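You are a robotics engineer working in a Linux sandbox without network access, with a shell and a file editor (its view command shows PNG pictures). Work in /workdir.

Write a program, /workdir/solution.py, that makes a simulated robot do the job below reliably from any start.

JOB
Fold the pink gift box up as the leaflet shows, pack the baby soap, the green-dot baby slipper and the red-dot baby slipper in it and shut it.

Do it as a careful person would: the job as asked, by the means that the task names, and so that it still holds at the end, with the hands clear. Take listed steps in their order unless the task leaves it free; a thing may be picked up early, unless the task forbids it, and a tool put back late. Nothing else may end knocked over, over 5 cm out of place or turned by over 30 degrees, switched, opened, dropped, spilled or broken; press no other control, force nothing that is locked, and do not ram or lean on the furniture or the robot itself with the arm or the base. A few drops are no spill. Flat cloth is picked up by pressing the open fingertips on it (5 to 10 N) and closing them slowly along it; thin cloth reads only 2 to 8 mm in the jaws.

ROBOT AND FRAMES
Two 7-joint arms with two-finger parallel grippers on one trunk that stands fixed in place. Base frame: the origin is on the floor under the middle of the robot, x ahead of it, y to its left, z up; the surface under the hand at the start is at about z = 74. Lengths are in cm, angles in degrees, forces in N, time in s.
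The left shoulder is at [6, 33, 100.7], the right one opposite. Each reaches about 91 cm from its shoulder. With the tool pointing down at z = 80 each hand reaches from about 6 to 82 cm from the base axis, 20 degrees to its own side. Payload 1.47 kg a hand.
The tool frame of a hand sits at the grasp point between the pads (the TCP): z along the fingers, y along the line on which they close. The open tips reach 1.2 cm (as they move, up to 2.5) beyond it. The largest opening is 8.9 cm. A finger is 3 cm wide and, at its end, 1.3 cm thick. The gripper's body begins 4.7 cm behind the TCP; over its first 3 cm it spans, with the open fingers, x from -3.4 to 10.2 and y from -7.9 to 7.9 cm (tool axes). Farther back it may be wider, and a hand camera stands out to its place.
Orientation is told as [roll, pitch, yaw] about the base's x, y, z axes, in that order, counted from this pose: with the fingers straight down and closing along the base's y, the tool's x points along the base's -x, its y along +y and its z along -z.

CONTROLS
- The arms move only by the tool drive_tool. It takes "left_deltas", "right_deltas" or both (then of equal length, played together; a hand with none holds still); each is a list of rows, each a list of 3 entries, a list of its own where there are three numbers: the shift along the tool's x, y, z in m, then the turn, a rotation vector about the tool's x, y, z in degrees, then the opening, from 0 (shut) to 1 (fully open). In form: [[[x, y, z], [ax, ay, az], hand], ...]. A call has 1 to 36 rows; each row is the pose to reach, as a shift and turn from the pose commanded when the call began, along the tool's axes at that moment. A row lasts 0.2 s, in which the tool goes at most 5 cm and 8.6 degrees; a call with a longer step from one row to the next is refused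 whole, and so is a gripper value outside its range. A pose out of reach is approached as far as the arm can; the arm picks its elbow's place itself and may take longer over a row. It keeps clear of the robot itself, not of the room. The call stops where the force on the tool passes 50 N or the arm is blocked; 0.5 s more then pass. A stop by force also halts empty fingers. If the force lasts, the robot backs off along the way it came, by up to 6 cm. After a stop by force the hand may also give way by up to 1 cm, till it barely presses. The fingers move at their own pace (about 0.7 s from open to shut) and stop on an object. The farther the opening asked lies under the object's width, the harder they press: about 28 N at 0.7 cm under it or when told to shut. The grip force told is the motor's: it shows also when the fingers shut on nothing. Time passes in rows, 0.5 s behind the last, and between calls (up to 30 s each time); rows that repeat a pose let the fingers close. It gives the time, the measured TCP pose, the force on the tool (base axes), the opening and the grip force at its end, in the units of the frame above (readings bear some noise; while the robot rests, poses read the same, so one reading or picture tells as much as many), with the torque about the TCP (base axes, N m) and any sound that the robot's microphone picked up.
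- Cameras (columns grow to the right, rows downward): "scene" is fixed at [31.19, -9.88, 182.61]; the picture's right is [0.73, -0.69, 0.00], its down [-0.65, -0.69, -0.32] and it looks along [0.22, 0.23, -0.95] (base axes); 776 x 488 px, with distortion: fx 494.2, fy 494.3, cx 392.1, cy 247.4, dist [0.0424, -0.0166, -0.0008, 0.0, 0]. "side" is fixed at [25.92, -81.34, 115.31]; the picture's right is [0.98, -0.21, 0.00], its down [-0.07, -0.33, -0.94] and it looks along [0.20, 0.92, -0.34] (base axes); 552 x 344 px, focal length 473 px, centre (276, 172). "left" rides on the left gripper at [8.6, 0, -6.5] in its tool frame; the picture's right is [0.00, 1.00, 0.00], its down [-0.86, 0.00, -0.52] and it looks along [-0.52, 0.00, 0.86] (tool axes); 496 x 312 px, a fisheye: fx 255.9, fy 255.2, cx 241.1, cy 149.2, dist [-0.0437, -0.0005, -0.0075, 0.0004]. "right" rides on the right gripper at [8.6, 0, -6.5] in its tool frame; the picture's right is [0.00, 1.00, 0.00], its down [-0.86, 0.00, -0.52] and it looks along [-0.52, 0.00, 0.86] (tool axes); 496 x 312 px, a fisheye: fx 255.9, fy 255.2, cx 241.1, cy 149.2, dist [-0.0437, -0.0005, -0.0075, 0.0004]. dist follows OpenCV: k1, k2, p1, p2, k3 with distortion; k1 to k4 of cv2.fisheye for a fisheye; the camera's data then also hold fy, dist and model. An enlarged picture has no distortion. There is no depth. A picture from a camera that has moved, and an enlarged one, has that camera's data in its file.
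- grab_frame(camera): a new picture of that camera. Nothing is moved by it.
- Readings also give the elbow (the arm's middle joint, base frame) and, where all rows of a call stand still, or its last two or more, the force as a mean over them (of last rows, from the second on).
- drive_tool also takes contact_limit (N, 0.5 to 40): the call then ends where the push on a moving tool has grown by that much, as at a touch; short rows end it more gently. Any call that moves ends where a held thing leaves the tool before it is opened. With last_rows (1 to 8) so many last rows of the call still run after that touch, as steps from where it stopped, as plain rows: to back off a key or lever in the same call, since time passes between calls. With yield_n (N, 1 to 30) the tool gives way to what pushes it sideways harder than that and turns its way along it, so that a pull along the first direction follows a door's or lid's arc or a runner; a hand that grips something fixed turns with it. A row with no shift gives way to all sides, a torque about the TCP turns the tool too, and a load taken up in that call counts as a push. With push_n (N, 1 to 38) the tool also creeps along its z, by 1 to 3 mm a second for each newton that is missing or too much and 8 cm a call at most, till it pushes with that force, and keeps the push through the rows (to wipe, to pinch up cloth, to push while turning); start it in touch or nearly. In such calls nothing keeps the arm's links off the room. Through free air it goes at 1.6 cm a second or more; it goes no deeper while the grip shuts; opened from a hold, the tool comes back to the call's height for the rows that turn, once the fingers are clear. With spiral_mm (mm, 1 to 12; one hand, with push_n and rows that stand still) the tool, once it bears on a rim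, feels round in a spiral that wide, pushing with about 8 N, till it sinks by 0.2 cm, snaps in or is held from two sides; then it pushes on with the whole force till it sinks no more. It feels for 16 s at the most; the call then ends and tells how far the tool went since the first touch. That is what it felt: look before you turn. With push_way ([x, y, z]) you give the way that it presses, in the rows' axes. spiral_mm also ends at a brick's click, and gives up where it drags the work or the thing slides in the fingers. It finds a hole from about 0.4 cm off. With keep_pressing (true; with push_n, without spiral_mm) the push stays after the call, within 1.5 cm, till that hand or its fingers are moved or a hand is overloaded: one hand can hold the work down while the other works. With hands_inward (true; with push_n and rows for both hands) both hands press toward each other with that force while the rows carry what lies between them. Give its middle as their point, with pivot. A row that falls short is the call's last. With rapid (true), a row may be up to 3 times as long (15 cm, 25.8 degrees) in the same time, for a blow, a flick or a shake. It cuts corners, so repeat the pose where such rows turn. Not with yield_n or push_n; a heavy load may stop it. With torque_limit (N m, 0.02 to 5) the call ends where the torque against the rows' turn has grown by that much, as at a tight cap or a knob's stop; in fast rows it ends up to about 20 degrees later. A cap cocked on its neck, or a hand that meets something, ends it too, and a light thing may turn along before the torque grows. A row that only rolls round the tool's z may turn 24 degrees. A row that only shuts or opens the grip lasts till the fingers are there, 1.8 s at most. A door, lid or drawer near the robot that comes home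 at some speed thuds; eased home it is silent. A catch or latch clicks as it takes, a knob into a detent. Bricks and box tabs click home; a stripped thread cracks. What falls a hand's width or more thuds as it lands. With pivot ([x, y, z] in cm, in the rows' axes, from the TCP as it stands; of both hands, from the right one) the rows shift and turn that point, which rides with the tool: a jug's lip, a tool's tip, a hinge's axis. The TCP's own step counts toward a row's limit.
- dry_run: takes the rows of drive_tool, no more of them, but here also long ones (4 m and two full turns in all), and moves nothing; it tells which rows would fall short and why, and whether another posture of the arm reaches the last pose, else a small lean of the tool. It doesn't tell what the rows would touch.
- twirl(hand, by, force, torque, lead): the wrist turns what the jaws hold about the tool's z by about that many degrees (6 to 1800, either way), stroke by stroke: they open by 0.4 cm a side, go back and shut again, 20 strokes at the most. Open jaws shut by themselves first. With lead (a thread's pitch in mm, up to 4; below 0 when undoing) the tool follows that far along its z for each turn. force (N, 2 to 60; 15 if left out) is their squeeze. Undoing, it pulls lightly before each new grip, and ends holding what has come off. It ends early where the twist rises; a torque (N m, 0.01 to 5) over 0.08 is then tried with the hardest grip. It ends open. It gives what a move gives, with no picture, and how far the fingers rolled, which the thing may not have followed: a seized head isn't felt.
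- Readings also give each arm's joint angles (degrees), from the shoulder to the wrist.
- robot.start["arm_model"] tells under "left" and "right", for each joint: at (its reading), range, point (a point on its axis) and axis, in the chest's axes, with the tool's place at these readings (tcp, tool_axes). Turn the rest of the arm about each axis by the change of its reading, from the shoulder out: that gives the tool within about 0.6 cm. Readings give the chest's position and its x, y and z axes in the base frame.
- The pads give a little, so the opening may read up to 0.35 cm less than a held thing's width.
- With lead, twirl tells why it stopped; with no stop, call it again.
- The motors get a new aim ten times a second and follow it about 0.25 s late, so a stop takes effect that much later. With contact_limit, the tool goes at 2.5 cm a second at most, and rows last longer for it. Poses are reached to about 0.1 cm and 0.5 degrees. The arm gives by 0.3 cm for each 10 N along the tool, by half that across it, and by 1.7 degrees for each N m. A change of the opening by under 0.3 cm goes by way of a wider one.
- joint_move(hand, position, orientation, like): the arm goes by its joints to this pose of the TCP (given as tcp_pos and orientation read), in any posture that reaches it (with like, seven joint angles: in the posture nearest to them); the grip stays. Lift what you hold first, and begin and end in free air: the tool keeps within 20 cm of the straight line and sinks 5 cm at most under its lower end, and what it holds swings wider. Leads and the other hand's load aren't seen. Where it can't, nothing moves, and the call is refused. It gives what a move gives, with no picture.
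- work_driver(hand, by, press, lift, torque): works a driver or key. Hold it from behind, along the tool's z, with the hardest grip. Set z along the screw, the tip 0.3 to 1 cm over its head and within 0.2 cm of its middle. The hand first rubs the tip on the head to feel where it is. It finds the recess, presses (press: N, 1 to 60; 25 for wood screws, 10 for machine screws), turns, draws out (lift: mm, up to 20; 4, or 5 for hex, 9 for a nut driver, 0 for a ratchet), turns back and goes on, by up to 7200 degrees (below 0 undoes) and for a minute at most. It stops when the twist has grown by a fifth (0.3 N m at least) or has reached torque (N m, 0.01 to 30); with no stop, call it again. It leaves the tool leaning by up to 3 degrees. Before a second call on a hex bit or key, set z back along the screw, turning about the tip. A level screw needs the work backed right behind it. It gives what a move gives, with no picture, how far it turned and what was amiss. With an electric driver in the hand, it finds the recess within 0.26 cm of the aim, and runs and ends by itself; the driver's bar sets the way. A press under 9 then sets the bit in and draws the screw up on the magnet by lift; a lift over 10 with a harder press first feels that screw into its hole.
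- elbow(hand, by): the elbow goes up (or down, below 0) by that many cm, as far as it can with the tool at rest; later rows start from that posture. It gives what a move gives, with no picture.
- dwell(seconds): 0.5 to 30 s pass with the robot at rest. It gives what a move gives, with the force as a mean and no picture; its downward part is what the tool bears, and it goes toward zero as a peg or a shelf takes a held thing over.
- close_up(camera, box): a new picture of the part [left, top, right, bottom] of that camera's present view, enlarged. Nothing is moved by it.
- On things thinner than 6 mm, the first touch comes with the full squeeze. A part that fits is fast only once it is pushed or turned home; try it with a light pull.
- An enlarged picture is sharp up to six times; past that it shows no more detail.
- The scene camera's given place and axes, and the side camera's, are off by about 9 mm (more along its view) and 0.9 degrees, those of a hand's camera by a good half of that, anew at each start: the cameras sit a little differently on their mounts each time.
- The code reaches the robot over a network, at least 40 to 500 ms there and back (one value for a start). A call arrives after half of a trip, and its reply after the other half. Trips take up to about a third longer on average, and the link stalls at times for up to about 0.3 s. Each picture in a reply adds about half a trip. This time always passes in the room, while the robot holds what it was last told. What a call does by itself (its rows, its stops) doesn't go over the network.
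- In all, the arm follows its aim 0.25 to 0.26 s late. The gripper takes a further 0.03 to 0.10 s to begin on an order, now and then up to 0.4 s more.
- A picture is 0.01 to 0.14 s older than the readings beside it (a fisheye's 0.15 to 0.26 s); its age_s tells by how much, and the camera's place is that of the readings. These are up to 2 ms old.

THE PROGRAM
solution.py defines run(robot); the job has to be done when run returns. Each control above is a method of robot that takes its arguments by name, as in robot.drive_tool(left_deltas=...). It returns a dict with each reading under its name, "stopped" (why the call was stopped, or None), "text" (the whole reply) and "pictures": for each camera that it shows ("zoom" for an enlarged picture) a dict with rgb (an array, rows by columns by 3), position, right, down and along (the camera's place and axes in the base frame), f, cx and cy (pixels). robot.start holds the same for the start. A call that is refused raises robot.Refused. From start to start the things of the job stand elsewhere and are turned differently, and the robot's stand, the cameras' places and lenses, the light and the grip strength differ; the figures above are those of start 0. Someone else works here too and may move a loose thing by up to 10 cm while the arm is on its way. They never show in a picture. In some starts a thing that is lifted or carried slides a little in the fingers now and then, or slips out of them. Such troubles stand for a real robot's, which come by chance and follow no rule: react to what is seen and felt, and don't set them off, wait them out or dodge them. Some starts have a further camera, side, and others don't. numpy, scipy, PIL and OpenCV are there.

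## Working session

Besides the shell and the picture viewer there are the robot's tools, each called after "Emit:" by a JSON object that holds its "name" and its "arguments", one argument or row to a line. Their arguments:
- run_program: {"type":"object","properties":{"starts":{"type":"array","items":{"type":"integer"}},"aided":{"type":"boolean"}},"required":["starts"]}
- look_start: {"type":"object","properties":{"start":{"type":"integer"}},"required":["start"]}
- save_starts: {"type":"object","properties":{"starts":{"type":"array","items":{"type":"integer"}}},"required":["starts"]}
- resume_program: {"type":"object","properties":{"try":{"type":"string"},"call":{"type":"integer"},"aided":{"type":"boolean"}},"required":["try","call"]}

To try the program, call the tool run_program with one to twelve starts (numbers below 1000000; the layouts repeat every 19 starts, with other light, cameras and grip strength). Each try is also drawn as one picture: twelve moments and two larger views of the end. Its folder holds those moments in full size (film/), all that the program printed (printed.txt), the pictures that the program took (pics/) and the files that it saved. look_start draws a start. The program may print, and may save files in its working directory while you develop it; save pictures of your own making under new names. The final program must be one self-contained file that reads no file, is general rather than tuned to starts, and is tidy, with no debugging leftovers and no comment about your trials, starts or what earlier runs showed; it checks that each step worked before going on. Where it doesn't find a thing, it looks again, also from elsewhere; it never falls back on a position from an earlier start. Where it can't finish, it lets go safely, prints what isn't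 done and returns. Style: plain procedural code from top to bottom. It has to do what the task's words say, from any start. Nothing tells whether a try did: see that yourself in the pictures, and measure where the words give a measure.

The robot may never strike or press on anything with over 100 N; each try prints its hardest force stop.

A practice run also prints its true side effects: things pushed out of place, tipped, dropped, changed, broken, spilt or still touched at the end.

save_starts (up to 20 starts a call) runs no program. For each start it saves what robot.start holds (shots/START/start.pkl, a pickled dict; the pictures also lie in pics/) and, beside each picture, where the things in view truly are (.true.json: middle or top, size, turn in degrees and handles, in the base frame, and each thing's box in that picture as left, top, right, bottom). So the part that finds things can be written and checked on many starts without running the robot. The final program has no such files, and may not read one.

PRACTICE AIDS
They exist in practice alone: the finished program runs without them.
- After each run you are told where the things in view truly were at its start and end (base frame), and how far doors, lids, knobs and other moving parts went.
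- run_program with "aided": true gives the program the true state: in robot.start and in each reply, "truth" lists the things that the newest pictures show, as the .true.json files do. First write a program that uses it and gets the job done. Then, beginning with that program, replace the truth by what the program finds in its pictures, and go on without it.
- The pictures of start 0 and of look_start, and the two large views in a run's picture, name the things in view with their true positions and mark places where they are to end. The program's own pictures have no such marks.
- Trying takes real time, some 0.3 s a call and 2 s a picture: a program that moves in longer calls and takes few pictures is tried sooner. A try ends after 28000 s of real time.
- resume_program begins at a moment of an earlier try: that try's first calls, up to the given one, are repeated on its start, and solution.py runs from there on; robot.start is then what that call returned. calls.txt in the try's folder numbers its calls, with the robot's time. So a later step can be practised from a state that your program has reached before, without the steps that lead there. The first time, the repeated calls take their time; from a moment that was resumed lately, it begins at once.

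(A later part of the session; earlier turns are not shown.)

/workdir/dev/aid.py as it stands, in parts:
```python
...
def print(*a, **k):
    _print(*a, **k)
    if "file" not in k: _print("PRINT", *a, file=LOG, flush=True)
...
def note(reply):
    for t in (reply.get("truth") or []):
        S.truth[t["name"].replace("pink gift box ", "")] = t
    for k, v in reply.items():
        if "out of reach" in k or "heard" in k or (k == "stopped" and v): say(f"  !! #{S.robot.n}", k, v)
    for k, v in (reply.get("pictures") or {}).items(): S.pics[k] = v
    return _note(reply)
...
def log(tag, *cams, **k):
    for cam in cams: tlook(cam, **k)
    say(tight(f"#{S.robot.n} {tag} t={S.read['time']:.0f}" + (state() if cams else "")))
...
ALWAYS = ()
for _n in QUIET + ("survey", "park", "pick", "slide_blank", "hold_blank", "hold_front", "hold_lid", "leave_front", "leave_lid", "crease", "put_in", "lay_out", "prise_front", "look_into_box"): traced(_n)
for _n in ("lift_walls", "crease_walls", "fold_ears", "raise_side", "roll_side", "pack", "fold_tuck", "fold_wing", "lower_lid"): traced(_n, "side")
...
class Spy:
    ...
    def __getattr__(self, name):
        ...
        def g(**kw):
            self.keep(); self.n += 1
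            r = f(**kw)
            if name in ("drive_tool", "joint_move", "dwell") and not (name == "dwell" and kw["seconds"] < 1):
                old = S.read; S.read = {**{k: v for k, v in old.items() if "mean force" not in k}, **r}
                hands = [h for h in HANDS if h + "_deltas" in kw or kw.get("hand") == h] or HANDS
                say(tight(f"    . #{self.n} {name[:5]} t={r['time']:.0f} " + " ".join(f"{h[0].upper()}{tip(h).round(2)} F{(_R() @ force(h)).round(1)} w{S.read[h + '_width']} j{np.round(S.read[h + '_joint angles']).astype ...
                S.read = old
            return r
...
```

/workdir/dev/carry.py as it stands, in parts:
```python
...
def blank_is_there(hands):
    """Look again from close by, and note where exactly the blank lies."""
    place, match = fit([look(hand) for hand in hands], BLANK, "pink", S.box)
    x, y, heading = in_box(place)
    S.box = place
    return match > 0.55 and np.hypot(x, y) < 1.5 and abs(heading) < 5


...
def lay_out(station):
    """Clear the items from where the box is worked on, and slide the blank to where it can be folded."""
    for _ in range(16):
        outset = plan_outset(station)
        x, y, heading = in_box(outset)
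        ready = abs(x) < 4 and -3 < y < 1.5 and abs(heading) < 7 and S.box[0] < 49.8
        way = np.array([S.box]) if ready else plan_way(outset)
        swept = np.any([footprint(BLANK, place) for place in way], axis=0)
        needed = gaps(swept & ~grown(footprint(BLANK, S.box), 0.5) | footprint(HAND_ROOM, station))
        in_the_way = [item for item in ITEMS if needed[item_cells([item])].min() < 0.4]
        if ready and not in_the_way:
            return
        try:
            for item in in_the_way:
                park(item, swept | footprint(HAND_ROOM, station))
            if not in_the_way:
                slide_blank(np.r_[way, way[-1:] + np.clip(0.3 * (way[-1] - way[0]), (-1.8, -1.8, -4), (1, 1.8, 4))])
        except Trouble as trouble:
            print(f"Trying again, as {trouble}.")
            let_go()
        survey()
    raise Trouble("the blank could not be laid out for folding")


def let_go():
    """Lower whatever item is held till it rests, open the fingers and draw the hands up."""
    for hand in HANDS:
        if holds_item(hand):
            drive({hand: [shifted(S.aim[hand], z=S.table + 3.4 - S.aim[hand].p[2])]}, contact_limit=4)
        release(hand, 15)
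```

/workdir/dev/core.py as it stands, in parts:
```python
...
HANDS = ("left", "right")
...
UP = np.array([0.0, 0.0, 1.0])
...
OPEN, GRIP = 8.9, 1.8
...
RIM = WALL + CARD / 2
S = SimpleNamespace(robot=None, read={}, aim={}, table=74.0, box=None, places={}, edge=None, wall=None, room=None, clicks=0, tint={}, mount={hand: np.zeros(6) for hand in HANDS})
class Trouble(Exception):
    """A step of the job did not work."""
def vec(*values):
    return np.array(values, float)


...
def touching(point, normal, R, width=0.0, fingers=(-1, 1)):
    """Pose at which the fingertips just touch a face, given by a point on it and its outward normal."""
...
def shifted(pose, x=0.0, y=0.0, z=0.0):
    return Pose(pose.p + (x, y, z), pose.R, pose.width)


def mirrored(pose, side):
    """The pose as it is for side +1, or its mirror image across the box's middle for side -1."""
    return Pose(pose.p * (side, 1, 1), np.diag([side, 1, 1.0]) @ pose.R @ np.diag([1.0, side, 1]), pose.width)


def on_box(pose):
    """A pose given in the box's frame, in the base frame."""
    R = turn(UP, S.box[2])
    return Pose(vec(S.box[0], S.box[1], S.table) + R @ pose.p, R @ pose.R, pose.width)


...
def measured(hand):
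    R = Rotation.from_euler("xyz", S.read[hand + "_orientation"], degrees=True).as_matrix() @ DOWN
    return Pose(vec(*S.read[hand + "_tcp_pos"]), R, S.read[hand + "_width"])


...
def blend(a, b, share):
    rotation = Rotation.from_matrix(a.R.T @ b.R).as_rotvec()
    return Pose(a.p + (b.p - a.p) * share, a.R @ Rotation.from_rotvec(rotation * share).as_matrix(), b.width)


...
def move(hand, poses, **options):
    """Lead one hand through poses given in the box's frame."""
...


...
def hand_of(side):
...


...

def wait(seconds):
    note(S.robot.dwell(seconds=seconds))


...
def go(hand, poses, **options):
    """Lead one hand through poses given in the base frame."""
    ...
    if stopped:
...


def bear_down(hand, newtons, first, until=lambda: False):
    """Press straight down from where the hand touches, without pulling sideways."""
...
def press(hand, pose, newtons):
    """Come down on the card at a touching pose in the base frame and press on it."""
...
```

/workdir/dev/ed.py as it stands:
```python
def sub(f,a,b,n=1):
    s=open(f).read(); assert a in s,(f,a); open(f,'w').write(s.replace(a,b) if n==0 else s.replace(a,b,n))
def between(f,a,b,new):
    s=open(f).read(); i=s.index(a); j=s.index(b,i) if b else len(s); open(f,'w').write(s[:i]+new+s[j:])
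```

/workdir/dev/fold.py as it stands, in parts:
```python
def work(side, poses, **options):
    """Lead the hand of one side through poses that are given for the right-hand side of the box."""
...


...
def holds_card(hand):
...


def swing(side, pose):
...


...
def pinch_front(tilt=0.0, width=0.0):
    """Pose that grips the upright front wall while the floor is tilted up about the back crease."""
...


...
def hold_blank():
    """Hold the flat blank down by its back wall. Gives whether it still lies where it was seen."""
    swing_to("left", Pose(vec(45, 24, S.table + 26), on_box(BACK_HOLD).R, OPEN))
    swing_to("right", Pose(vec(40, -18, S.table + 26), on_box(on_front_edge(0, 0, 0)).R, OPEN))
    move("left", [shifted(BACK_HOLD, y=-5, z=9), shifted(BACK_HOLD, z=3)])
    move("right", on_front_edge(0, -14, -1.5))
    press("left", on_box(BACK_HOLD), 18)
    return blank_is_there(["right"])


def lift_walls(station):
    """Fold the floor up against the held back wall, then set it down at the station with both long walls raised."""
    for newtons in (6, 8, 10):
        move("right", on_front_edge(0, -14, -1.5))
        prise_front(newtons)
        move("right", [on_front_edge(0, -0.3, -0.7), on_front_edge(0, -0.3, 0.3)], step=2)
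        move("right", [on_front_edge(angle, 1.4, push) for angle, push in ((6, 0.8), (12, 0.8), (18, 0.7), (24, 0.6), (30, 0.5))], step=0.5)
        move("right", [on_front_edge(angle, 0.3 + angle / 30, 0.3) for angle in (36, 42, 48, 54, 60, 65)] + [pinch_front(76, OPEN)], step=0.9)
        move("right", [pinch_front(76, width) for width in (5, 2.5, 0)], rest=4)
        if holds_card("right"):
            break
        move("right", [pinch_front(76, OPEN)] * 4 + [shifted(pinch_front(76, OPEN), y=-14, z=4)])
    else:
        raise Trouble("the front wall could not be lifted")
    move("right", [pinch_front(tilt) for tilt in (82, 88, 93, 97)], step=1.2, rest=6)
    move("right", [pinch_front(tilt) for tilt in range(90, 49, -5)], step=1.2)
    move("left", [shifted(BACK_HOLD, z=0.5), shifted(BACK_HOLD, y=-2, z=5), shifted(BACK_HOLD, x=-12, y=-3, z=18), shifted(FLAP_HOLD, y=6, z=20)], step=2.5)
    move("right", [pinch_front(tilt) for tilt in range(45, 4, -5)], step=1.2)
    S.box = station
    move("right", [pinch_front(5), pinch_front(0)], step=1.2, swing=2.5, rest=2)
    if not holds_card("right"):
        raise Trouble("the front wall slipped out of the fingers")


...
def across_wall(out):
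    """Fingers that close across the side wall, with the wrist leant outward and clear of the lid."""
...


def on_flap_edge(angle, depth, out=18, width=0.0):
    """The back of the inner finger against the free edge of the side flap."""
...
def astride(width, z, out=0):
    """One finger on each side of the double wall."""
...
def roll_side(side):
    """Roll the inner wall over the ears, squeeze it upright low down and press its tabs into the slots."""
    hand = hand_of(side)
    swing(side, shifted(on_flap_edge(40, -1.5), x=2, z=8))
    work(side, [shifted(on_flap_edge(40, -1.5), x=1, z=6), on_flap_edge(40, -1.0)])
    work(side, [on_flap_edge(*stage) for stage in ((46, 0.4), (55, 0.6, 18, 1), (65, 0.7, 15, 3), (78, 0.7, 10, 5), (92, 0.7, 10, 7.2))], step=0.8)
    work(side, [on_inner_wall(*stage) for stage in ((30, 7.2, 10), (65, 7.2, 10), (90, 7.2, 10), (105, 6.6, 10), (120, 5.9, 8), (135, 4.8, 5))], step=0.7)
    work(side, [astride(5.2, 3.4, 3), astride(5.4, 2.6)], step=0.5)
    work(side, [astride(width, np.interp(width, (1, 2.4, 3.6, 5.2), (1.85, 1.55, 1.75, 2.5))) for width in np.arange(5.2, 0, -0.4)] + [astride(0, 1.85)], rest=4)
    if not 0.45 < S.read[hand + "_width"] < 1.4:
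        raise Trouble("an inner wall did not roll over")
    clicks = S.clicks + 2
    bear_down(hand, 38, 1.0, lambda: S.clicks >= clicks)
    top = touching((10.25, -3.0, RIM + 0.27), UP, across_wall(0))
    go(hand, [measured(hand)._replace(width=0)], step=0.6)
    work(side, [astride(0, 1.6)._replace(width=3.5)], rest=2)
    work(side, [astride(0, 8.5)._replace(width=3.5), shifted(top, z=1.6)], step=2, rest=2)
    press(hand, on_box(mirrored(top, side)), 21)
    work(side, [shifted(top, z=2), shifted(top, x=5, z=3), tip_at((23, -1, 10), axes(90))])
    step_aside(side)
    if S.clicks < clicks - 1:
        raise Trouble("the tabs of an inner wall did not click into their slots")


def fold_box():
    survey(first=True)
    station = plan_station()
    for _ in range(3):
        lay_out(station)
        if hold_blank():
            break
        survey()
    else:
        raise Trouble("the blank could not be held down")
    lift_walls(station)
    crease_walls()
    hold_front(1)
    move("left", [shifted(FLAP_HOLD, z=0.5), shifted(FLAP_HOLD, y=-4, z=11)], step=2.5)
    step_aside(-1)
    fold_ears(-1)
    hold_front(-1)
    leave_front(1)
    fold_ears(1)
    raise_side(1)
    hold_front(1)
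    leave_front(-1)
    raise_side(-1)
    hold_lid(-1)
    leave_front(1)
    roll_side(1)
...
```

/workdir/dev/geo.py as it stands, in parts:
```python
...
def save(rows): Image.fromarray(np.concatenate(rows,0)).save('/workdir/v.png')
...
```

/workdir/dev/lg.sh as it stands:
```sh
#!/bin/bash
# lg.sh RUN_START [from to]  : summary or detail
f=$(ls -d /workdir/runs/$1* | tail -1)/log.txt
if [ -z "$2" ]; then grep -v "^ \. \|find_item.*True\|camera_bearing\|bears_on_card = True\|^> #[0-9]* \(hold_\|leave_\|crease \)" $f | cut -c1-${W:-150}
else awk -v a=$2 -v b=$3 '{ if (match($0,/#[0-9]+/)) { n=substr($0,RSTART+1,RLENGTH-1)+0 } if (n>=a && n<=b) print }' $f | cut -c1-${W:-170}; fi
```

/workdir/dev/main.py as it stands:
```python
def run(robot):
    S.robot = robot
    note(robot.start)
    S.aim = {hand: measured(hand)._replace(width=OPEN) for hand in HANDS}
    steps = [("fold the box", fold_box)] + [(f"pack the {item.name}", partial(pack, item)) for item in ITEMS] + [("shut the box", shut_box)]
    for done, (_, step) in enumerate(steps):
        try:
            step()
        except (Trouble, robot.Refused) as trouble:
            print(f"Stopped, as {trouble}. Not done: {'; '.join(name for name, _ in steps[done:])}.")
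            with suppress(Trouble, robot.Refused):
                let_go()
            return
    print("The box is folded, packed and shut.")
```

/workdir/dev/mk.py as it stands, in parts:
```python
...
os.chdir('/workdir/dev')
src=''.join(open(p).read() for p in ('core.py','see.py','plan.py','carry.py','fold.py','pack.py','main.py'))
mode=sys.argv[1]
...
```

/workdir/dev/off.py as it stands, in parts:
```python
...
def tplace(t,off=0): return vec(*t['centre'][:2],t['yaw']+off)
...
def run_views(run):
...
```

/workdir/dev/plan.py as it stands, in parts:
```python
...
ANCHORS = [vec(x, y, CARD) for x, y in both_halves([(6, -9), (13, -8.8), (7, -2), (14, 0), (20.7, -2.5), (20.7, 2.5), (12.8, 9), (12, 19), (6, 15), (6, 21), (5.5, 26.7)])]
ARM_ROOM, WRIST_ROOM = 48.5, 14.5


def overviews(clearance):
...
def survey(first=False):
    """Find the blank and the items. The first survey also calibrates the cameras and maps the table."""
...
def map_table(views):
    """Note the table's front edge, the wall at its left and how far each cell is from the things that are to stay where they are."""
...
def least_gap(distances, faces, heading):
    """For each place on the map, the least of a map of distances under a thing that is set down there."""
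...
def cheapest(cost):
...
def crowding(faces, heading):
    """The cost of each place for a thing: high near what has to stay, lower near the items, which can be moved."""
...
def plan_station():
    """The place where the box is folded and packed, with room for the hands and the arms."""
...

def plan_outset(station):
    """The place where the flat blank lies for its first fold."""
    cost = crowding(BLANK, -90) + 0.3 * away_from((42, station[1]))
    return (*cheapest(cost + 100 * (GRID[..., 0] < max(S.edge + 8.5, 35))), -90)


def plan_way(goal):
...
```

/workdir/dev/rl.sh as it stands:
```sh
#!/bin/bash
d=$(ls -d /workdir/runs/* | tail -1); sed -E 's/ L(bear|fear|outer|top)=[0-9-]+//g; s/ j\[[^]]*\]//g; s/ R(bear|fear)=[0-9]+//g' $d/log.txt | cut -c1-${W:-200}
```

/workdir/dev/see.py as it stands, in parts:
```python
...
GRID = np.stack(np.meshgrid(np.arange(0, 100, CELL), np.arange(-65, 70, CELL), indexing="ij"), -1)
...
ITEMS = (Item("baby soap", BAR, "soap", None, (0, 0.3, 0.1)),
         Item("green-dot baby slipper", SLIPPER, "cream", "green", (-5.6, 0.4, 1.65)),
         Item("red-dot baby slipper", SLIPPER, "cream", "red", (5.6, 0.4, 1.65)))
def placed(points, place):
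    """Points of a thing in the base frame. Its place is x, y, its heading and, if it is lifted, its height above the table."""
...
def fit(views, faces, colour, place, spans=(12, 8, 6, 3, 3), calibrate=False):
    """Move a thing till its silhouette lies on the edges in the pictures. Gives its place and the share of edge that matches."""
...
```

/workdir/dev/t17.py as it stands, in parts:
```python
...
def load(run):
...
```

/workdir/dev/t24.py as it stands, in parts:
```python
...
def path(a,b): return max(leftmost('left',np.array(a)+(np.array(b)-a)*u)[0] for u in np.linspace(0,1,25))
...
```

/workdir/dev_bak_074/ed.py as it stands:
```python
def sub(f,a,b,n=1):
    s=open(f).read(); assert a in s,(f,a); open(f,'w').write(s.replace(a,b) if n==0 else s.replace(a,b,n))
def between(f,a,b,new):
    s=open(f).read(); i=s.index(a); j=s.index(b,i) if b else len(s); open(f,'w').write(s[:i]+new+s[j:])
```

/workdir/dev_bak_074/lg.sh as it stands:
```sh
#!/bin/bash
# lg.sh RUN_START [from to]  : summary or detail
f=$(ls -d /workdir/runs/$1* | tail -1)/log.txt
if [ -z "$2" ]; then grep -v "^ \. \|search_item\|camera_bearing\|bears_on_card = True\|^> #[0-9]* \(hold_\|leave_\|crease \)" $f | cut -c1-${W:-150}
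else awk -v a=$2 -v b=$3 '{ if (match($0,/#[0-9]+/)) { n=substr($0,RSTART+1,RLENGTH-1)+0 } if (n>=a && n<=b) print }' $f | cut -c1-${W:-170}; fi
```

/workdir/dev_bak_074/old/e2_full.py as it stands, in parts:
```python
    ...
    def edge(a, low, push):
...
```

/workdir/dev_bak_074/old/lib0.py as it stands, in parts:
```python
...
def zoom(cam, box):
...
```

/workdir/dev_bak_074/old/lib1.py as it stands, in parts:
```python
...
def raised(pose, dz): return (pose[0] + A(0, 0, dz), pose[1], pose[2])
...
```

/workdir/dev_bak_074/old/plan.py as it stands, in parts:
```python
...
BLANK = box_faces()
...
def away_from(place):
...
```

Emit:
{"name": "resume_program", "arguments": {
  "try": "074_start128",
  "call": 191,
  "aided": true
}}

```text
start 128: the program ran to its end; ended at 443 s after 5 calls; force stops 0; side effects: gift lid is still touched; gift left dust is still touched; gift right side is still touched; gift right inner is still touched; picture: runs/077_start128/film.png
truly, at the start (base frame, cm): pink gift box middle [39.4, -2.3, 74.1], turned -71.0 degrees; baby soap middle [56.5, 31.5, 75.2], turned 170.0 degrees; pink gift box inside top [39.8, -2.1, 74.3], turned -71.0 degrees; green-dot baby slipper middle [44.3, 35.3, 75.6], turned 72.0 degrees; red-dot baby slipper middle [39.9, -29.5, 75.6], turned -112.0 degrees; pink gift box right outer wall middle [44.0, -15.4, 74.1], turned to 0.0 degrees (shut 90.0, open 0.0); pink gift box right wall top middle [45.1, -18.6, 74.1], turned to 0.0 degrees (shut 90.0, open 0.0); pink gift box right inner wall middle [46.3, -21.7, 74.1], turned to 0.0 degrees (shut 90.0, open 0.0); pink gift box right back ear middle [52.4, -11.7, 74.1], turned to 0.0 degrees (shut 90.0, open 0.0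); pink gift box right front ear middle [35.2, -17.8, 74.1], turned to -0.0 degrees (shut 90.0, open 0.0); pink gift box back wall middle [48.1, 0.8, 74.1], turned to -0.0 degrees (shut 90.0, open 0.0); pink gift box front wall middle [30.8, -5.3, 74.1], turned to 0.0 degrees (shut 90.0, open 0.0); pink gift box right lid wing middle [60.7, -7.5, 74.1], turned to 0.0 degrees (shut 90.0, open 0.0); pink gift box left back ear middle [43.6, 13.2, 74.1], turned to 0.0 degrees (shut 90.0, open 0.0); pink gift box left inner wall middle [32.6, 17.2, 74.1], turned to 0.0 degrees (shut 90.0, open 0.0); pink gift box left wall top middle [33.7, 14.0, 74.1], turned to 0.0 degrees (shut 90.0, open 0.0)
truly, at the end (base frame, cm): pink gift box middle [46.7, -0.3, 74.1], turned -90.0 degrees; baby soap middle [56.5, 31.5, 75.2], turned 170.0 degrees; pink gift box inside top [47.1, -0.3, 74.3], turned -90.0 degrees; green-dot baby slipper middle [44.3, 35.3, 75.6], turned 72.0 degrees; red-dot baby slipper middle [61.2, -31.2, 75.6], turned -89.0 degrees; pink gift box right front ear middle [43.1, -10.8, 77.3], turned to 89.6 degrees (shut 90.0, open 0.0); pink gift box right inner wall middle [46.8, -10.5, 77.4], turned to 100.3 degrees (shut 90.0, open 0.0); pink gift box right outer wall middle [46.8, -11.1, 77.2], turned to 89.9 degrees (shut 90.0, open 0.0); pink gift box right wall top middle [46.8, -10.8, 80.3], turned to 80.0 degrees (shut 90.0, open 0.0); pink gift box left lid wing middle [53.0, 11.7, 86.4], turned to -0.6 degrees (shut 90.0, open 0.0); pink gift box right back ear middle [50.3, -10.8, 77.2], turned to 89.6 degrees (shut 90.0, open 0.0); pink gift box lid middle [53.1, -0.3, 86.2], turned to 3.0 degrees (shut 90.0, open 0.0); pink gift box tuck flap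 middle [53.0, -0.3, 94.9], turned to -0.0 degrees (shut 90.0, open 0.0); pink gift box front wall middle [40.3, -0.3, 77.2], turned to 84.1 degrees (shut 90.0, open 0.0); pink gift box right lid wing middle [53.1, -12.2, 86.4], turned to 1.0 degrees (shut 90.0, open 0.0); pink gift box left back ear middle [50.2, 10.5, 77.2], turned to 84.3 degrees (shut 90.0, open 0.0)
truly, parts that move: pink gift box right outer wall turns from 90 (shut) to 0 (open) degrees: 0 at the start, 0 to 90.3 on the way, 89.9 at the end; pink gift box right wall top turns from 90 (shut) to 0 (open) degrees: 0 at the start, -0.1 to 80 on the way, 80 at the end; pink gift box right inner wall turns from 90 (shut) to 0 (open) degrees: 0 at the start, 0 to 108.9 on the way, 100.3 at the end; pink gift box right back ear turns from 90 (shut) to 0 (open) degrees: 0 at the start, -26.5 to 137.4 on the way, 89.6 at the end; pink gift box right front ear turns from 90 (shut) to 0 (open) degrees: -0 at the start, -18.5 to 142 on the way, 89.6 at the end; pink gift box back wall turns from 90 (shut) to 0 (open) degrees: -0 at the start, -0 to 147.2 on the way, 88.2 at the end; pink gift box front wall turns from 90 (shut) to 0 (open) degrees: 0 at the start, -3.8 to 144.6 on the way, 84.1 at the end; pink gift box right lid wing turns from 90 (shut) to 0 (open) degrees: 0 at the start, 0 to 2.3 on the way, 1 at the end
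```

```bash
cd /workdir/dev; ./rl.sh
```

```text
 . #192 drive t=441 R[10.33 -1.68 1.81] F[-2.8 0.1 8.3] w0.92
#194 squeezed t=441 box[-0.2 -0.3 0.1] 0/0 back=88 front=84 lid=3 Rinner=109 Router=90 Rtop=71
 . #195 drive t=443 R[10.32 -1.61 1.68] F[1.7 -8.1 27.1] w0.96
  !! #195 heard click, click
#196 pushed t=443 box[-0.2 -0.3 0.1] 0/0 back=88 front=84 lid=3 Rinner=100 Router=90 Rtop=80
```

```bash
cd /workdir/dev; grep -h "PRINT" /workdir/runs/06[5-9]*/log.txt /workdir/runs/07[0-4]*/log.txt | sed -E 's/row [0-9]+/row N/' | cut -c1-130 | sort | uniq -c | sort -rn; grep "blank_is_there = False" /workdir/runs/06[5-9]*/log.txt /workdir/runs/07[0-4]*/log.txt; grep -l search_box /workdir/runs/0[67]*/log.txt;  W=140 ./lg.sh 074_start124 | sed -n '/pack baby/,$p' | grep -v "fit \|^#" | head -70
```

```text
     15 PRINT The box is folded, packed and shut.
      5 PRINT Trying again, as the right hand was stopped: stopped in row N (right hand): the held thing left the tool; the commanded pose
      4 PRINT Trying again, as the baby soap has slipped in the fingers.
      3 PRINT Trying again, as the left hand was stopped: stopped in row N (left hand): the held thing left the tool; the commanded pose i
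      3 PRINT Trying again, as the blank could not be slid: stopped in row N (right hand): the force on the tool passed its limit at 50 N 
      2 PRINT Trying again, as the blank could not be slid: stopped in row N (left hand): the force on the tool passed its limit at 50 N (
      2 PRINT Stopped, as the blank, the soap and the two slippers were not all found. Not done: fold the box; pack the baby soap; pack th
      1 PRINT Trying again, as the red-dot baby slipper is not under the hand.
      1 PRINT Trying again, as the left hand was stopped: stopped in row N (left hand): the arm was blocked (forearm on something outside)
      1 PRINT Trying again, as the left arm was stopped: stopped (left hand): the arm was blocked (forearm on something outside); the comm
      1 PRINT Trying again, as the baby soap is not under the hand.
      1 PRINT Stopped, as the tabs of an inner wall did not click into their slots. Not done: fold the box; pack the baby soap; pack the g
      1 PRINT Stopped, as the right hand was stopped: stopped in row N (right hand): the force on the tool passed its limit at 50 N (the r
      1 PRINT Stopped, as the right hand was stopped: row N (row 8: the arm is stretched; short by 2.8 cm and 0.0 degrees). Not done: fold
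      1 PRINT Stopped, as the right hand was stopped: row N (row 7: the arm is stretched; short by 2.5 cm and 0.0 degrees). Not done: fold
      1 PRINT Stopped, as the right hand was stopped: row N (row 12: the arm is stretched; short by 0.9 cm and 0.0 degrees). Not done: shu
      1 PRINT Stopped, as the left hand was stopped: stopped in row N (left hand): the held thing left the tool; the commanded pose is now
      1 PRINT Stopped, as the left hand was stopped: stopped in row N (left hand): the arm was blocked (forearm on something outside); the
      1 PRINT Stopped, as the left hand was stopped: row N (row 8: the arm is stretched; short by 0.9 cm and 0.0 degrees). Not done: fold 
      1 PRINT Stopped, as the left arm was stopped: stopped (left hand): the arm was blocked; the commanded pose is now the measured one. 
      1 PRINT Stopped, as the front wall could not be lifted. Not done: fold the box; pack the baby soap; pack the green-dot baby slipper;
      1 PRINT Stopped, as the baby soap could not be put into the box. Not done: pack the baby soap; pack the green-dot baby slipper; pack
> #255 pack baby 
> #256 pick left baby  9
 #259 search_item baby = (55.50 41.00 60) 0.75
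  !! #268 stopped stopped in row 10 (left hand): the held thing left the tool; the commanded pose is now the measured one
  !! #268 heard thud
PRINT Trying again, as the left hand was stopped: stopped in row 10 (left hand): the held thing left the tool; the commanded pose is now the
> #271 look_into_box -1
 #278 colour_share soap = 0.00
 #278 search_item baby = (56.00 40.50 30) 0.24
 #278 lies_in_box baby = False
 #286 search_item baby = (55.50 40.50 -150) 0.77
> #295 pick left baby  9
 #298 search_item baby = (55.50 40.50 30) 0.74
> #308 put_in -1 baby 
  !! #309 stopped stopped in row 8 (left hand): the held thing left the tool; the commanded pose is now the measured one
PRINT Trying again, as the left hand was stopped: stopped in row 8 (left hand): the held thing left the tool; the commanded pose is now the 
> #310 look_into_box -1
 #317 colour_share soap = 0.00
 #317 search_item baby = (43.00 30.00 120) 0.69
 #317 lies_in_box baby = False
 #325 search_item baby = (43.00 30.00 120) 0.71
> #333 pick left baby  9
 #336 search_item baby = (42.50 29.50 120) 0.74
  !! #345 stopped stopped in row 21 (left hand): the held thing left the tool; the commanded pose is now the measured one
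PRINT Trying again, as the left hand was stopped: stopped in row 21 (left hand): the held thing left the tool; the commanded pose is now the
> #348 look_into_box -1
 #355 colour_share soap = 0.00
 #355 search_item baby = (43.50 34.50 20) 0.43
 #355 lies_in_box baby = False
 #363 search_item baby = (43.50 34.50 20) 0.68
> #371 pick left baby  9
 #374 search_item baby = (43.50 35.00 -160) 0.58
> #384 put_in -1 baby 
> #391 look_into_box -1
 #398 colour_share soap = 0.58
 #398 lies_in_box baby = True
> #399 pack green
> #399 pick left green 9
 #402 search_item green = (39.00 43.00 -90) 0.84
> #412 put_in -1 green
> #419 look_into_box -1
 #426 colour_share cream = 0.79
 #426 lies_in_box green = True
> #427 pack red-d
> #428 pick right red-d 9
 #431 search_item red-d = (48.50 -23.00 -90) 0.86
> #441 put_in 1 red-d
  !! #442 stopped stopped in row 7 (right hand): the held thing left the tool; the commanded pose is now the measured one
PRINT Trying again, as the right hand was stopped: stopped in row 7 (right hand): the held thing left the tool; the commanded pose is now th
> #443 look_into_box 1
 #450 colour_share cream = 0.03
 #450 search_item red-d = (43.00 -6.50 60) 0.74
 #450 lies_in_box red-d = False
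 #458 search_item red-d = (43.50 -6.50 70) 0.79
> #466 pick right red-d 9
 #469 search_item red-d = (43.00 -6.50 70) 0.85
> #479 put_in 1 red-d
> #486 look_into_box 1
 #493 colour_share cream = 0.84
 #493 lies_in_box red-d = True
> #497 fold_tuck
 #500 bears_on_card right = True
> #505 fold_wing 1 141
 #508 bears_on_card right = True
> #520 fold_wing -1 152
 #523 bears_on_card left = True
> #532 look_into_box 1
> #539 lower_lid
 #552 lid_is_down = True
PRINT The box is folded, packed and shut.
```

```bash
cd /workdir/dev; cat > t28.py <<'EOF'
import pickle,glob,re,sys,numpy as np
for d in sorted(sum([glob.glob('/workdir/runs/'+p+'*') for p in sys.argv[1:]],[])):
    try: K=pickle.load(open(d+'/views.pkl','rb')); L=open(d+'/log.txt').read()
    except Exception: continue
    ev=[(int(n),f,a) for n,f,a in re.findall(r'> #(\d+) (pick|slide_blank|lift_walls|put_in)(.*)',L)]
    last={}; out=[]
    for n,hand,pic,read,truth,box,mount in K:
        for name in ('baby soap','green-dot baby slipper','red-dot baby slipper','pink gift box'):
            if name not in truth: continue
            c=np.array(truth[name]['centre'][:2])
            if name in last and np.linalg.norm(c-last[name][0])>1.5:
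                n0=last[name][1]
                why=[e for e in ev if n0-22<=e[0]<n-4 and (name[:4] in e[2] if 'box' not in name else e[1] in('slide_blank','lift_walls'))]
                if not why: out.append(f"{name[:5]} #{n0}-{n} {last[name][0]}->{c}")
            if name not in last or np.linalg.norm(c-last[name][0])>0.001 or True: last[name]=(c,n)
    print(d[-12:],out)
EOF
python3 t28.py 069 071 074
```

```text
/069_start10 []
/069_start12 []
/069_start17 []
s/069_start3 []
071_start101 []
071_start102 []
071_start103 ['baby  #347-393 [46.7 -0.1]->[47.2  2. ]', 'green #347-393 [47.3  5.5]->[47.4  7.6]', 'pink  #347-393 [46.8  0. ]->[47.3  2.1]']
071_start107 []
071_start108 []
071_start110 []
071_start112 []
/071_start95 []
/071_start96 []
/071_start97 []
/071_start98 []
/071_start99 ['baby  #344-390 [47.5 -0.8]->[48.1  0.9]', 'green #344-390 [47.6  4.2]->[48.1  6. ]', 'pink  #344-390 [47.5 -1. ]->[48.2  0.8]']
074_start115 []
074_start116 []
074_start117 []
074_start119 []
074_start121 []
074_start123 []
074_start124 []
074_start125 []
074_start126 ['baby  #329-375 [47.1 -0.1]->[47.7  1.3]', 'green #329-375 [47.7  5.7]->[48.   7.2]', 'pink  #329-375 [47.3 -0.1]->[47.9  1.3]']
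074_start128 []
074_start130 []
074_start132 []
```

```bash
cd /workdir/dev; python3 - <<'EOF'
from ed import *
sub('fold.py','(1.85, 1.55, 1.75, 2.5))) for width in np.arange(5.2, 0, -0.4)] + [astride(0, 1.85)], rest=4)','(1.6, 1.72, 1.87, 2.5))) for width in np.arange(5.2, 0, -0.4)] + [astride(0, 1.6)], rest=4)')
between('fold.py','    clicks = S.clicks + 2\n','    work(side, [shifted(top, z=2), shifted(top, x=5, z=3)','''    bear_down(hand, 36, 0.8, lambda: S.clicks >= clicks)
    eased = blend(S.aim[hand], measured(hand), 0.9)
    go(hand, [eased._replace(width=width) for width in (0, 1.8)], step=0.6, rest=4)
    top = touching((10.25, -3.0, RIM + 0.27), UP, across_wall(0))
    work(side, [astride(0, z)._replace(width=3.5) for z in (2.2, 8.5)] + [shifted(top, z=1.6)], step=2, rest=2)
    press(hand, on_box(mirrored(top, side)), 21)
    if S.clicks < clicks:
        bear_down(hand, 34, 0.3, lambda: S.clicks >= clicks)
''')
sub('fold.py','''    hand = hand_of(side)
    swing(side, shifted(on_flap_edge(40, -1.5), x=2, z=8))''','''    hand, clicks = hand_of(side), S.clicks + 2
    swing(side, shifted(on_flap_edge(40, -1.5), x=2, z=8))''')
# table edge zone
sub('plan.py','''def plan_outset(station):
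    """The place where the flat blank lies for its first fold."""
    cost = crowding(BLANK, -90) + 0.3 * away_from((42, station[1]))
    return (*cheapest(cost + 100 * (GRID[..., 0] < max(S.edge + 8.5, 35))), -90)
''','''def plan_outset(station):
    """The place where the flat blank lies for its first fold. The finger that lifts its front edge must not catch on the table's edge."""
    x = GRID[..., 0]
    cost = crowding(BLANK, -90) + 0.3 * away_from((42, station[1]))
    return (*cheapest(cost + 100 * ((x < max(S.edge + 8.5, 35)) | (np.abs(x + PRISE_SPOT[1] - S.edge) < 3.2))), -90)
''')
sub('plan.py','ARM_ROOM, WRIST_ROOM = 48.5, 14.5\n','ARM_ROOM, WRIST_ROOM = 48.5, 14.5\nPRISE_SPOT = vec(6, -12.95, 0)\n')
sub('carry.py','''        ready = abs(x) < 4 and -3 < y < 1.5 and abs(heading) < 7 and S.box[0] < 49.8
''','''        ready = abs(x) < 4 and -3 < y < 1.5 and abs(heading) < 7 and S.box[0] < 49.8 and abs(placed(PRISE_SPOT, S.box)[0] - S.edge) > 1.7
''')
sub('main.py','''    S.aim = {hand: measured(hand)._replace(width=OPEN) for hand in HANDS}
''','''    S.aim = {hand: measured(hand)._replace(width=OPEN) for hand in HANDS}
''')
sub('fold.py','''def fold_box():
    survey(first=True)
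    station = plan_station()
    for _ in range(3):
        lay_out(station)
        if hold_blank():
            break
        survey()
    else:
        raise Trouble("the blank could not be held down")
    lift_walls(station)
''','''def fold_box():
    draw_elbow_in()
    survey(first=True)
    station = plan_station()
    for _ in range(4):
        lay_out(station)
        try:
            hold_blank()
            grip_front_wall()
            break
        except Trouble as trouble:
            print(f"Trying again, as {trouble}.")
            let_go()
            survey()
    else:
        raise Trouble("the first fold could not be made")
    lift_walls(station)
''')
sub('fold.py','''    """Hold the flat blank down by its back wall. Gives whether it still lies where it was seen."""''','''    """Hold the flat blank down by its back wall."""''')
sub('fold.py','''    return blank_is_there(["right"])


def lift_walls(station):
    """Fold the floor up against the held back wall, then set it down at the station with both long walls raised."""
    for newtons in (6, 8, 10):
''','''    if not blank_is_there(["right"]):
        raise Trouble("the blank is not where it was")


def grip_front_wall():
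    """Lift the front edge, so that the floor swings up about the back crease, and pinch the front wall."""
    for newtons in (6, 8, 10):
''')
sub('fold.py','''        if holds_card("right"):
            break
        move("right", [pinch_front(76, OPEN)] * 4 + [shifted(pinch_front(76, OPEN), y=-14, z=4)])
    else:
        raise Trouble("the front wall could not be lifted")
''','''        if holds_card("right"):
            return
        move("right", [pinch_front(76, OPEN)] * 4 + [shifted(pinch_front(76, OPEN), y=-14, z=4)])
    raise Trouble("the front wall could not be lifted")


def lift_walls(station):
    """Fold the floor up against the held back wall, then set it down at the station with both long walls raised."""
''')
sub('core.py','''def wait(seconds):''','''def draw_elbow_in():
    """Raise the left elbow if it hangs out toward the wall."""
    if S.read["left_elbow"][1] > 40:
        note(S.robot.elbow(hand="left", by=10))


def wait(seconds):''')
sub('aid.py','"hold_blank", "hold_front"','"hold_blank", "grip_front_wall", "hold_front"')
sub('aid.py','''if name in ("drive_tool", "joint_move", "dwell")''','''if name in ("drive_tool", "joint_move", "dwell", "elbow")''')
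EOF
python3 - <<'EOF'
import sys; sys.path.insert(0,'/workdir/dev')
from off import *
for run in ('074_start123','074_start132','074_start119','074_start124','074_start128','074_start116','071_start98','071_start99','074_start115','071_start110','071_start95','071_start101','074_start125'):
    import os
    f=f'/tmp/map_{run}.pkl'
    if not os.path.exists(f):
        V=run_views(run); views=[v.view for v in V[:6]]; T=V[5].truth
        S.box,q=fit(views,BLANK,'pink',tplace(T['pink gift box']),calibrate=True)
        for it in ITEMS: S.places[it.name]=fit(views,it.faces,it.colour,tplace(T[it.name],0 if it.dot else 90))[0]
        map_table(views); pickle.dump((S.box,S.places,S.edge,S.wall,S.room,{h:V[5].read[h+'_joint angles'] for h in HANDS}),open(f,'wb'))
    S.box,S.places,S.edge,S.wall,S.room,J=pickle.load(open(f,'rb'))
    st=plan_station(); print(run,S.edge,np.round(S.box),np.round(st,1),np.round(plan_outset(st),1))
EOF
```

```text
074_start123 30.0 [  49.   -2. -102.] [ 47.5   3.  -90. ] [ 39.5   3.  -90. ]
074_start132 30.0 [ 42.  12. -77.] [ 47.   9. -90.] [ 39.5   9.  -90. ]
074_start119 30.0 [ 49.   5. -98.] [ 47.    4.5 -90. ] [ 39.5   2.  -90. ]
074_start124 30.0 [ 45.   6. -95.] [ 47.    9.5 -90. ] [ 39.5   7.  -90. ]
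074_start128 25.0 [ 39.  -2. -71.] [ 47.   -0.5 -90. ] [ 41.5 -12.  -90. ]
074_start116 40.0 [ 53.   6. -99.] [ 47.5   5.5 -90. ] [ 48.5   5.5 -90. ]
071_start98 35.0 [ 52.  -2. 124.] [ 47.    9.5 -90. ] [ 43.5   9.5 -90. ]
071_start99 35.0 [ 54. -11. -59.] [ 47.   -0.5 -90. ] [ 43.5  -0.5 -90. ]
074_start115 20.0 [46. -9.  5.] [ 47.   -0.5 -90. ] [ 39.5  -3.  -90. ]
071_start110 30.0 [  53.   -2. -142.] [ 47.   -0.5 -90. ] [ 39.5  -0.5 -90. ]
071_start95 30.0 [  57.    3. -174.] [ 47.   5. -90.] [ 39.5   4.  -90. ]
071_start101 30.0 [  51.    5. -124.] [ 47.    9.5 -90. ] [ 39.5   8.5 -90. ]
074_start125 30.0 [ 43.   9. -98.] [ 47.    9.5 -90. ] [ 39.5   9.5 -90. ]
```

```bash
cd /workdir/dev; python3 - <<'EOF'
from ed import *
sub('plan.py','(np.abs(x + PRISE_SPOT[1] - S.edge) < 3.2)','(np.abs(x + PRISE_SPOT[1] + 0.6 - S.edge) < 2.6)')
sub('carry.py','abs(placed(PRISE_SPOT, S.box)[0] - S.edge) > 1.7','abs(placed(PRISE_SPOT, S.box)[0] - S.edge) > 1.6')
EOF
cat > t29.py <<'EOF'
from off import *
import os
for run in sys.argv[1:]:
    f=f'/tmp/map_{run}.pkl'
    if not os.path.exists(f):
        V=run_views(run); views=[v.view for v in V[:6]]; T=V[5].truth
        S.box,q=fit(views,BLANK,'pink',tplace(T['pink gift box']),calibrate=True)
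        for it in ITEMS: S.places[it.name]=fit(views,it.faces,it.colour,tplace(T[it.name],0 if it.dot else 90))[0]
        map_table(views); pickle.dump((S.box,S.places,S.edge,S.wall,S.room,{h:V[5].read[h+'_joint angles'] for h in HANDS}),open(f,'wb'))
    S.box,S.places,S.edge,S.wall,S.room,J=pickle.load(open(f,'rb'))
    st=plan_station(); o=plan_outset(st); print(run,int(run.split('start')[1])%19,S.edge,np.round(S.box),np.round(st,1),np.round(o,1),'gap',least_gap(S.room,BLANK,-90).flat[away_from(o).argmin()].round(1))
EOF
python3 t29.py 074_start128 074_start121 074_start130 074_start126 071_start103 071_start108 071_start112 074_start115 074_start119
```

```text
074_start128 14 25.0 [ 39.  -2. -71.] [ 47.   -0.5 -90. ] [ 40.    0.5 -90. ] gap 1.5
074_start121 7 25.0 [ 40.  -3. -80.] [ 47.   5. -90.] [ 40.   3. -90.] gap 3.3
074_start130 16 25.0 [  46.   -2. -111.] [ 47.   -0.5 -90. ] [ 40.   -1.5 -90. ] gap 3.0
074_start126 12 20.0 [ 38.  -3. -63.] [ 47.   0. -90.] [ 36.5  -1.  -90. ] gap 3.0
071_start103 8 25.0 [  48.   -5. -174.] [ 47.   0. -90.] [ 40.5  -1.  -90. ] gap 3.2
071_start108 13 25.0 [ 41.  -0. -99.] [ 47.   -0.5 -90. ] [ 41.  -2. -90.] gap 3.2
071_start112 17 20.0 [  32.    5. -106.] [ 47.    9.5 -90. ] [ 37.   7. -90.] gap 3.1
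074_start115 1 20.0 [46. -9.  5.] [ 47.   -0.5 -90. ] [ 39.5  -3.  -90. ] gap 3.1
074_start119 5 30.0 [ 49.   5. -98.] [ 47.    4.5 -90. ] [ 39.5   2.  -90. ] gap 11.8
```

```bash
cd /workdir/dev; W=170 ./lg.sh 074_start130 252 268; W=170 ./lg.sh 074_start119 385 412 | tail -32
```

```text
 . #252 drive t=637 L[-42.08 2.29 6.82] F[1. 0.8 0.2] w8.87 j[-4 13 -2 126 -15 50 11]
 #254 fit soap = (49.24 41.98 95.07) 0.63
 . #255 drive t=640 L[-42.18 2.09 5.17] F[0. 0.2 -0.4] w7.38 j[-4 14 -2 126 -15 48 11]
 . #256 drive t=643 L[-42.27 2.09 1.63] F[0.1 -0.2 -0.1] w7.38 j[-4 19 -3 127 -16 43 12]
 . #257 drive t=646 L[-42.36 2.02 1.19] F[-0.1 0.1 -0. ] w5.24 j[-4 19 -3 127 -16 43 13]
 . #258 drive t=647 L[-42.51 2.19 10.18] F[-0.6 0.5 -0.9] w5.24 j[-4 9 -2 124 -14 56 9]
 . #259 drive t=652 L[-29.03 2.53 10.05] F[0.3 0.1 -0.8] w5.24 j[ 2 0 7 137 -11 39 -113]
 . #260 drive t=654 L[-29.05 -4.06 9.99] F[0.3 -0.5 -0.2] w5.24 j[ 3 -12 8 150 -9 38 -113]
> #260 put_in -1 baby 
 . #261 drive t=657 L[-0.01 -4.1 9.97] F[-0.9 0.2 -0.5] w5.24 j[ 21 10 23 126 -14 40 -125]
 . #262 drive t=658 L[-0.08 -2.06 8.95] F[-0.7 0.1 -0.7] w5.24 j[ 21 14 22 123 -17 39 -125]
 #264 fit soap = (44.98 -0.66 -97.44 7.18) 0.72
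 #264 fit soap = (44.98 -0.66 82.56 7.18) 0.72
 #264 fit pink = (47.13 -0.74 -90.01) 0.61
 . #265 drive t=662 L[-0.05 0.22 8.68] F[0.5 -0.2 -0.6] w5.24 j[ 20 17 21 118 -18 40 -126]
 . #266 drive t=666 L[0.1 0.43 1.97] F[-0.4 -0. -0.5] w5.24 j[ 23 26 18 119 -24 32 -121]
  !! #266 stopped stopped in row 15 (left hand): the force on the tool changed by as much as was asked; the commanded pose now lies on the row's line, as far along as the
 . #267 drive t=668 L[-0.1 0.32 8.84] F[-0.4 -0.8 0.3] w6.25 j[ 20 18 22 118 -18 41 -126]
> #267 look_into_box -1
 . #268 drive t=670 L[-0.08 -5.23 17.83] F[0.8 0.3 -1. ] w8.89 j[ 19 3 26 122 -9 50 -129]
 . #385 drive t=815 R[21.97 -1.95 16.99] F[0.1 0.1 -0. ] w0.0 j[13 -9 2 134 19 52 65]
> #385 look_into_box 1
 . #386 drive t=822 R[-0.06 -5.16 18.16] F[0.6 -0.4 -1.3] w8.88 j[ 23 10 28 112 -14 54 -122]
 . #389 drive t=826 R[28.83 -4.13 15.18] F[0.7 0.1 -0.1] w8.88 j[ 9 -14 8 144 -7 48 -108]
 . #390 drive t=827 R[24.84 -1.39 18.04] F[-0.1 -0.3 0.5] w8.88 j[ 11 -9 11 133 -7 53 -104]
 . #391 joint t=832 R[22.36 -1.97 18.18] F[-0.2 0.1 0.1] w8.88 j[14 -9 1 135 19 52 64]
 . #392 drive t=833 R[22.04 -1.97 16.94] F[0. 0. -0.1] w0.0 j[14 -9 1 135 19 52 64]
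 #392 fit pink = (48.29 6.16 -89.13) 0.66
> #392 lower_lid
 . #393 drive t=837 L[-2.04 4.74 21.65] F[-0.3 0.5 -0.1] w4.01 j[13 22 15 85 0 84 119]
 . #394 drive t=840 L[-1.98 3.86 16.18] F[0.2 0.2 4.5] w4.04 j[14 21 14 96 0 73 119]
 . #395 drive t=846 L[-1.88 -2.86 8.41] F[0.6 -2.3 4.3] w4.2 j[18 1 16 144 -48 20 168]
 . #396 drive t=850 L[-1.93 -5.6 5.79] F[-1.3 0.3 5.8] w8.03 j[17 6 18 141 -19 25 143]
 . #397 drive t=851 L[-1.9 -5.44 5.72] F[-2.2 1.2 8.5] w8.12 j[17 6 18 141 -20 25 144]
 . #398 drive t=854 L[-1.99 -5.56 15.09] F[-0.5 -0.2 -0.7] w7.97 j[17 -6 19 137 -6 41 132]
 . #399 drive t=856 L[-24.29 -0.69 17.82] F[0.2 -0.1 0.1] w7.97 j[ 6 -16 -2 142 -2 44 96]
 . #400 joint t=857 L[-22.23 -2.05 17.83] F[-0.7 0.7 -0.5] w7.97 j[ 3 -11 -4 135 17 57 50]
 . #401 drive t=859 L[-22.01 -2.05 16.96] F[-0.1 -0.1 -0. ] w0.0 j[ 3 -11 -4 135 17 57 50]
#402 lower_lid t=859 box[0.2 0. 0.1] 0/0 back=91 front=89 Lbear=90 Lfear=90 Linner=93 Lwing=89 Louter=90 Ltop=86 lid=87 Rbear=90 Rfear=90 Rinner=100 Rwing=89 Router=90 Rt
 #404 fit pink = (48.13 6.17 -88.77) 0.94
 #404 lid_is_down = True
PRINT The box is folded, packed and shut.
```

```bash
cd /workdir/dev; cat > t30.py <<'EOF'
import glob,re,sys
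for d in sorted(sum([glob.glob('/workdir/runs/'+p+'*') for p in sys.argv[1:]],[])):
    try: L=open(d+'/log.txt').read().splitlines()
    except Exception: continue
    for i,l in enumerate(L):
        if l.startswith('>') and 'lower_lid' in l:
            s=''
            for m in L[i+3:i+20]:
                if m.startswith('#'): s+=' '+' '.join(x for x in m.split() if re.match('(R|L)(top|wing)|front|back|lid|tuck',x)); continue
                if 'fit pink' in m: s+=' fit'+m.split()[-1]
                if 'heard' in m: s+=m
                g=re.search(r'[RL]\[(.*?)\] F\[(.*?)\] w([\d.]+)',m)
                if not g: continue
                p=[float(x) for x in g[1].split()];F=[float(x) for x in g[2].split()]
                if p[2]<9: s+=f" ({p[1]:.1f},{p[2]:.2f}|{F[1]:.0f},{F[2]:.0f})"
            print(d[-7:].replace('tart',''),s)
EOF
python3 t30.py 069 071 074; python3 - <<'EOF'
import glob
from PIL import Image
f=sorted(glob.glob('/workdir/runs/074_start119/pics/*zoom.png'))[-1]; g=sorted(glob.glob('/workdir/runs/074_start121/pics/*zoom.png'))[-1]
a,b=Image.open(f),Image.open(g); print(a.size,b.size); im=Image.new('RGB',(a.width+b.width,max(a.height,b.height))); im.paste(a,(0,0)); im.paste(b,(a.width,0)); im.save('/workdir/v.png')
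EOF
```

```text
s10 
101  (-2.8,8.35|-2,4) (-5.6,5.53|-0,3) (-5.6,5.27|0,4) (-5.5,5.22|-0,6) back=91 front=89 Lwing=89 Ltop=88 lid=91 Rwing=89 Rtop=84 tuck=89 fit0.94
103  (-2.9,8.28|-1,5) (-5.6,5.47|-0,3) (-5.7,5.27|-0,4) (-5.5,5.26|-0,5) back=91 front=89 Lwing=89 Ltop=88 lid=91 Rwing=89 Rtop=94 tuck=89 fit0.95
108  (-2.9,8.42|-1,4) (-5.7,5.44|-0,3) (-5.6,5.29|-0,4) (-5.6,5.24|-0,5) back=91 front=89 Lwing=89 Ltop=89 lid=91 Rwing=88 Rtop=95 tuck=89 fit0.95
110  (-2.9,8.28|-2,4) (-5.7,5.57|-0,3) (-5.8,5.34|1,3) (-5.6,5.26|0,5) back=91 front=89 Lwing=89 Ltop=89 lid=91 Rwing=89 Rtop=94 tuck=89 fit0.97
112  (-2.9,8.29|-2,4) (-5.7,5.50|-1,3) (-5.6,5.25|-0,4) (-5.6,5.23|0,6) back=91 front=89 Lwing=89 Ltop=91 lid=91 Rwing=89 Rtop=94 tuck=89 fit0.94
s95  (-2.8,8.32|-2,4) (-5.7,5.57|-0,3) (-5.6,5.28|-0,4) (-5.6,5.22|0,6) back=91 front=89 Lwing=89 Ltop=79 lid=91 Rwing=89 Rtop=88 tuck=89 fit0.98
s98  (-2.9,8.42|-2,5) (-5.7,5.62|0,3) (-5.7,5.38|0,2) (-5.6,5.25|0,6) back=91 front=89 Lwing=89 Ltop=80 lid=91 Rwing=89 Rtop=94 tuck=89 fit0.98
s99  (-2.9,8.40|-1,4) (-5.7,5.45|-1,3) (-5.6,5.30|-1,4) (-5.6,5.26|-0,5) back=91 front=89 Lwing=89 Ltop=83 lid=91 Rwing=89 Rtop=88 tuck=89 fit0.95
115  (-2.8,8.33|-2,3) (-5.6,5.48|-0,3) (-5.6,5.28|0,4) (-5.5,5.25|-0,6) back=91 front=89 Lwing=89 Ltop=88 lid=91 Rwing=89 Rtop=86 tuck=89 fit0.97
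116  (-2.9,8.34|-1,4) (-5.7,5.38|-0,3) (-5.6,5.29|0,4) back=91 front=89 Lwing=89 Ltop=92 lid=91 Rwing=89 Rtop=93 tuck=89 fit0.97
119  (-2.9,8.41|-2,4) (-5.6,5.79|0,6) (-5.4,5.72|1,8) back=91 front=89 Lwing=89 Ltop=86 lid=87 Rwing=89 Rtop=79 tuck=92 fit0.94
121  (-2.9,8.32|-2,3) (-5.7,5.42|-1,3) (-5.7,5.25|-0,4) (-5.5,5.22|0,6) back=91 front=89 Lwing=89 Ltop=89 lid=91 Rwing=89 Rtop=92 tuck=89 fit0.96
124  (-2.8,8.34|-1,4) (-5.7,5.52|-0,3) (-5.6,5.27|-1,4) (-5.6,5.26|0,5) back=91 front=89 Lwing=89 Ltop=84 lid=91 Rwing=89 Rtop=84 tuck=89 fit0.98
126  (-2.9,8.29|-2,4) (-5.7,5.51|-0,3) (-5.7,5.28|-0,4) (-5.6,5.25|0,5) back=91 front=89 Lwing=89 Ltop=82 lid=91 Rwing=89 Rtop=84 tuck=89 fit0.92
130  (-2.9,8.39|-1,4) (-5.7,5.53|-1,3) (-5.6,5.24|-0,4) (-5.7,5.22|-0,5) back=91 front=89 Lwing=89 Ltop=88 lid=91 Rwing=89 Rtop=86 tuck=89 fit0.98
(552, 344) (552, 344)
```

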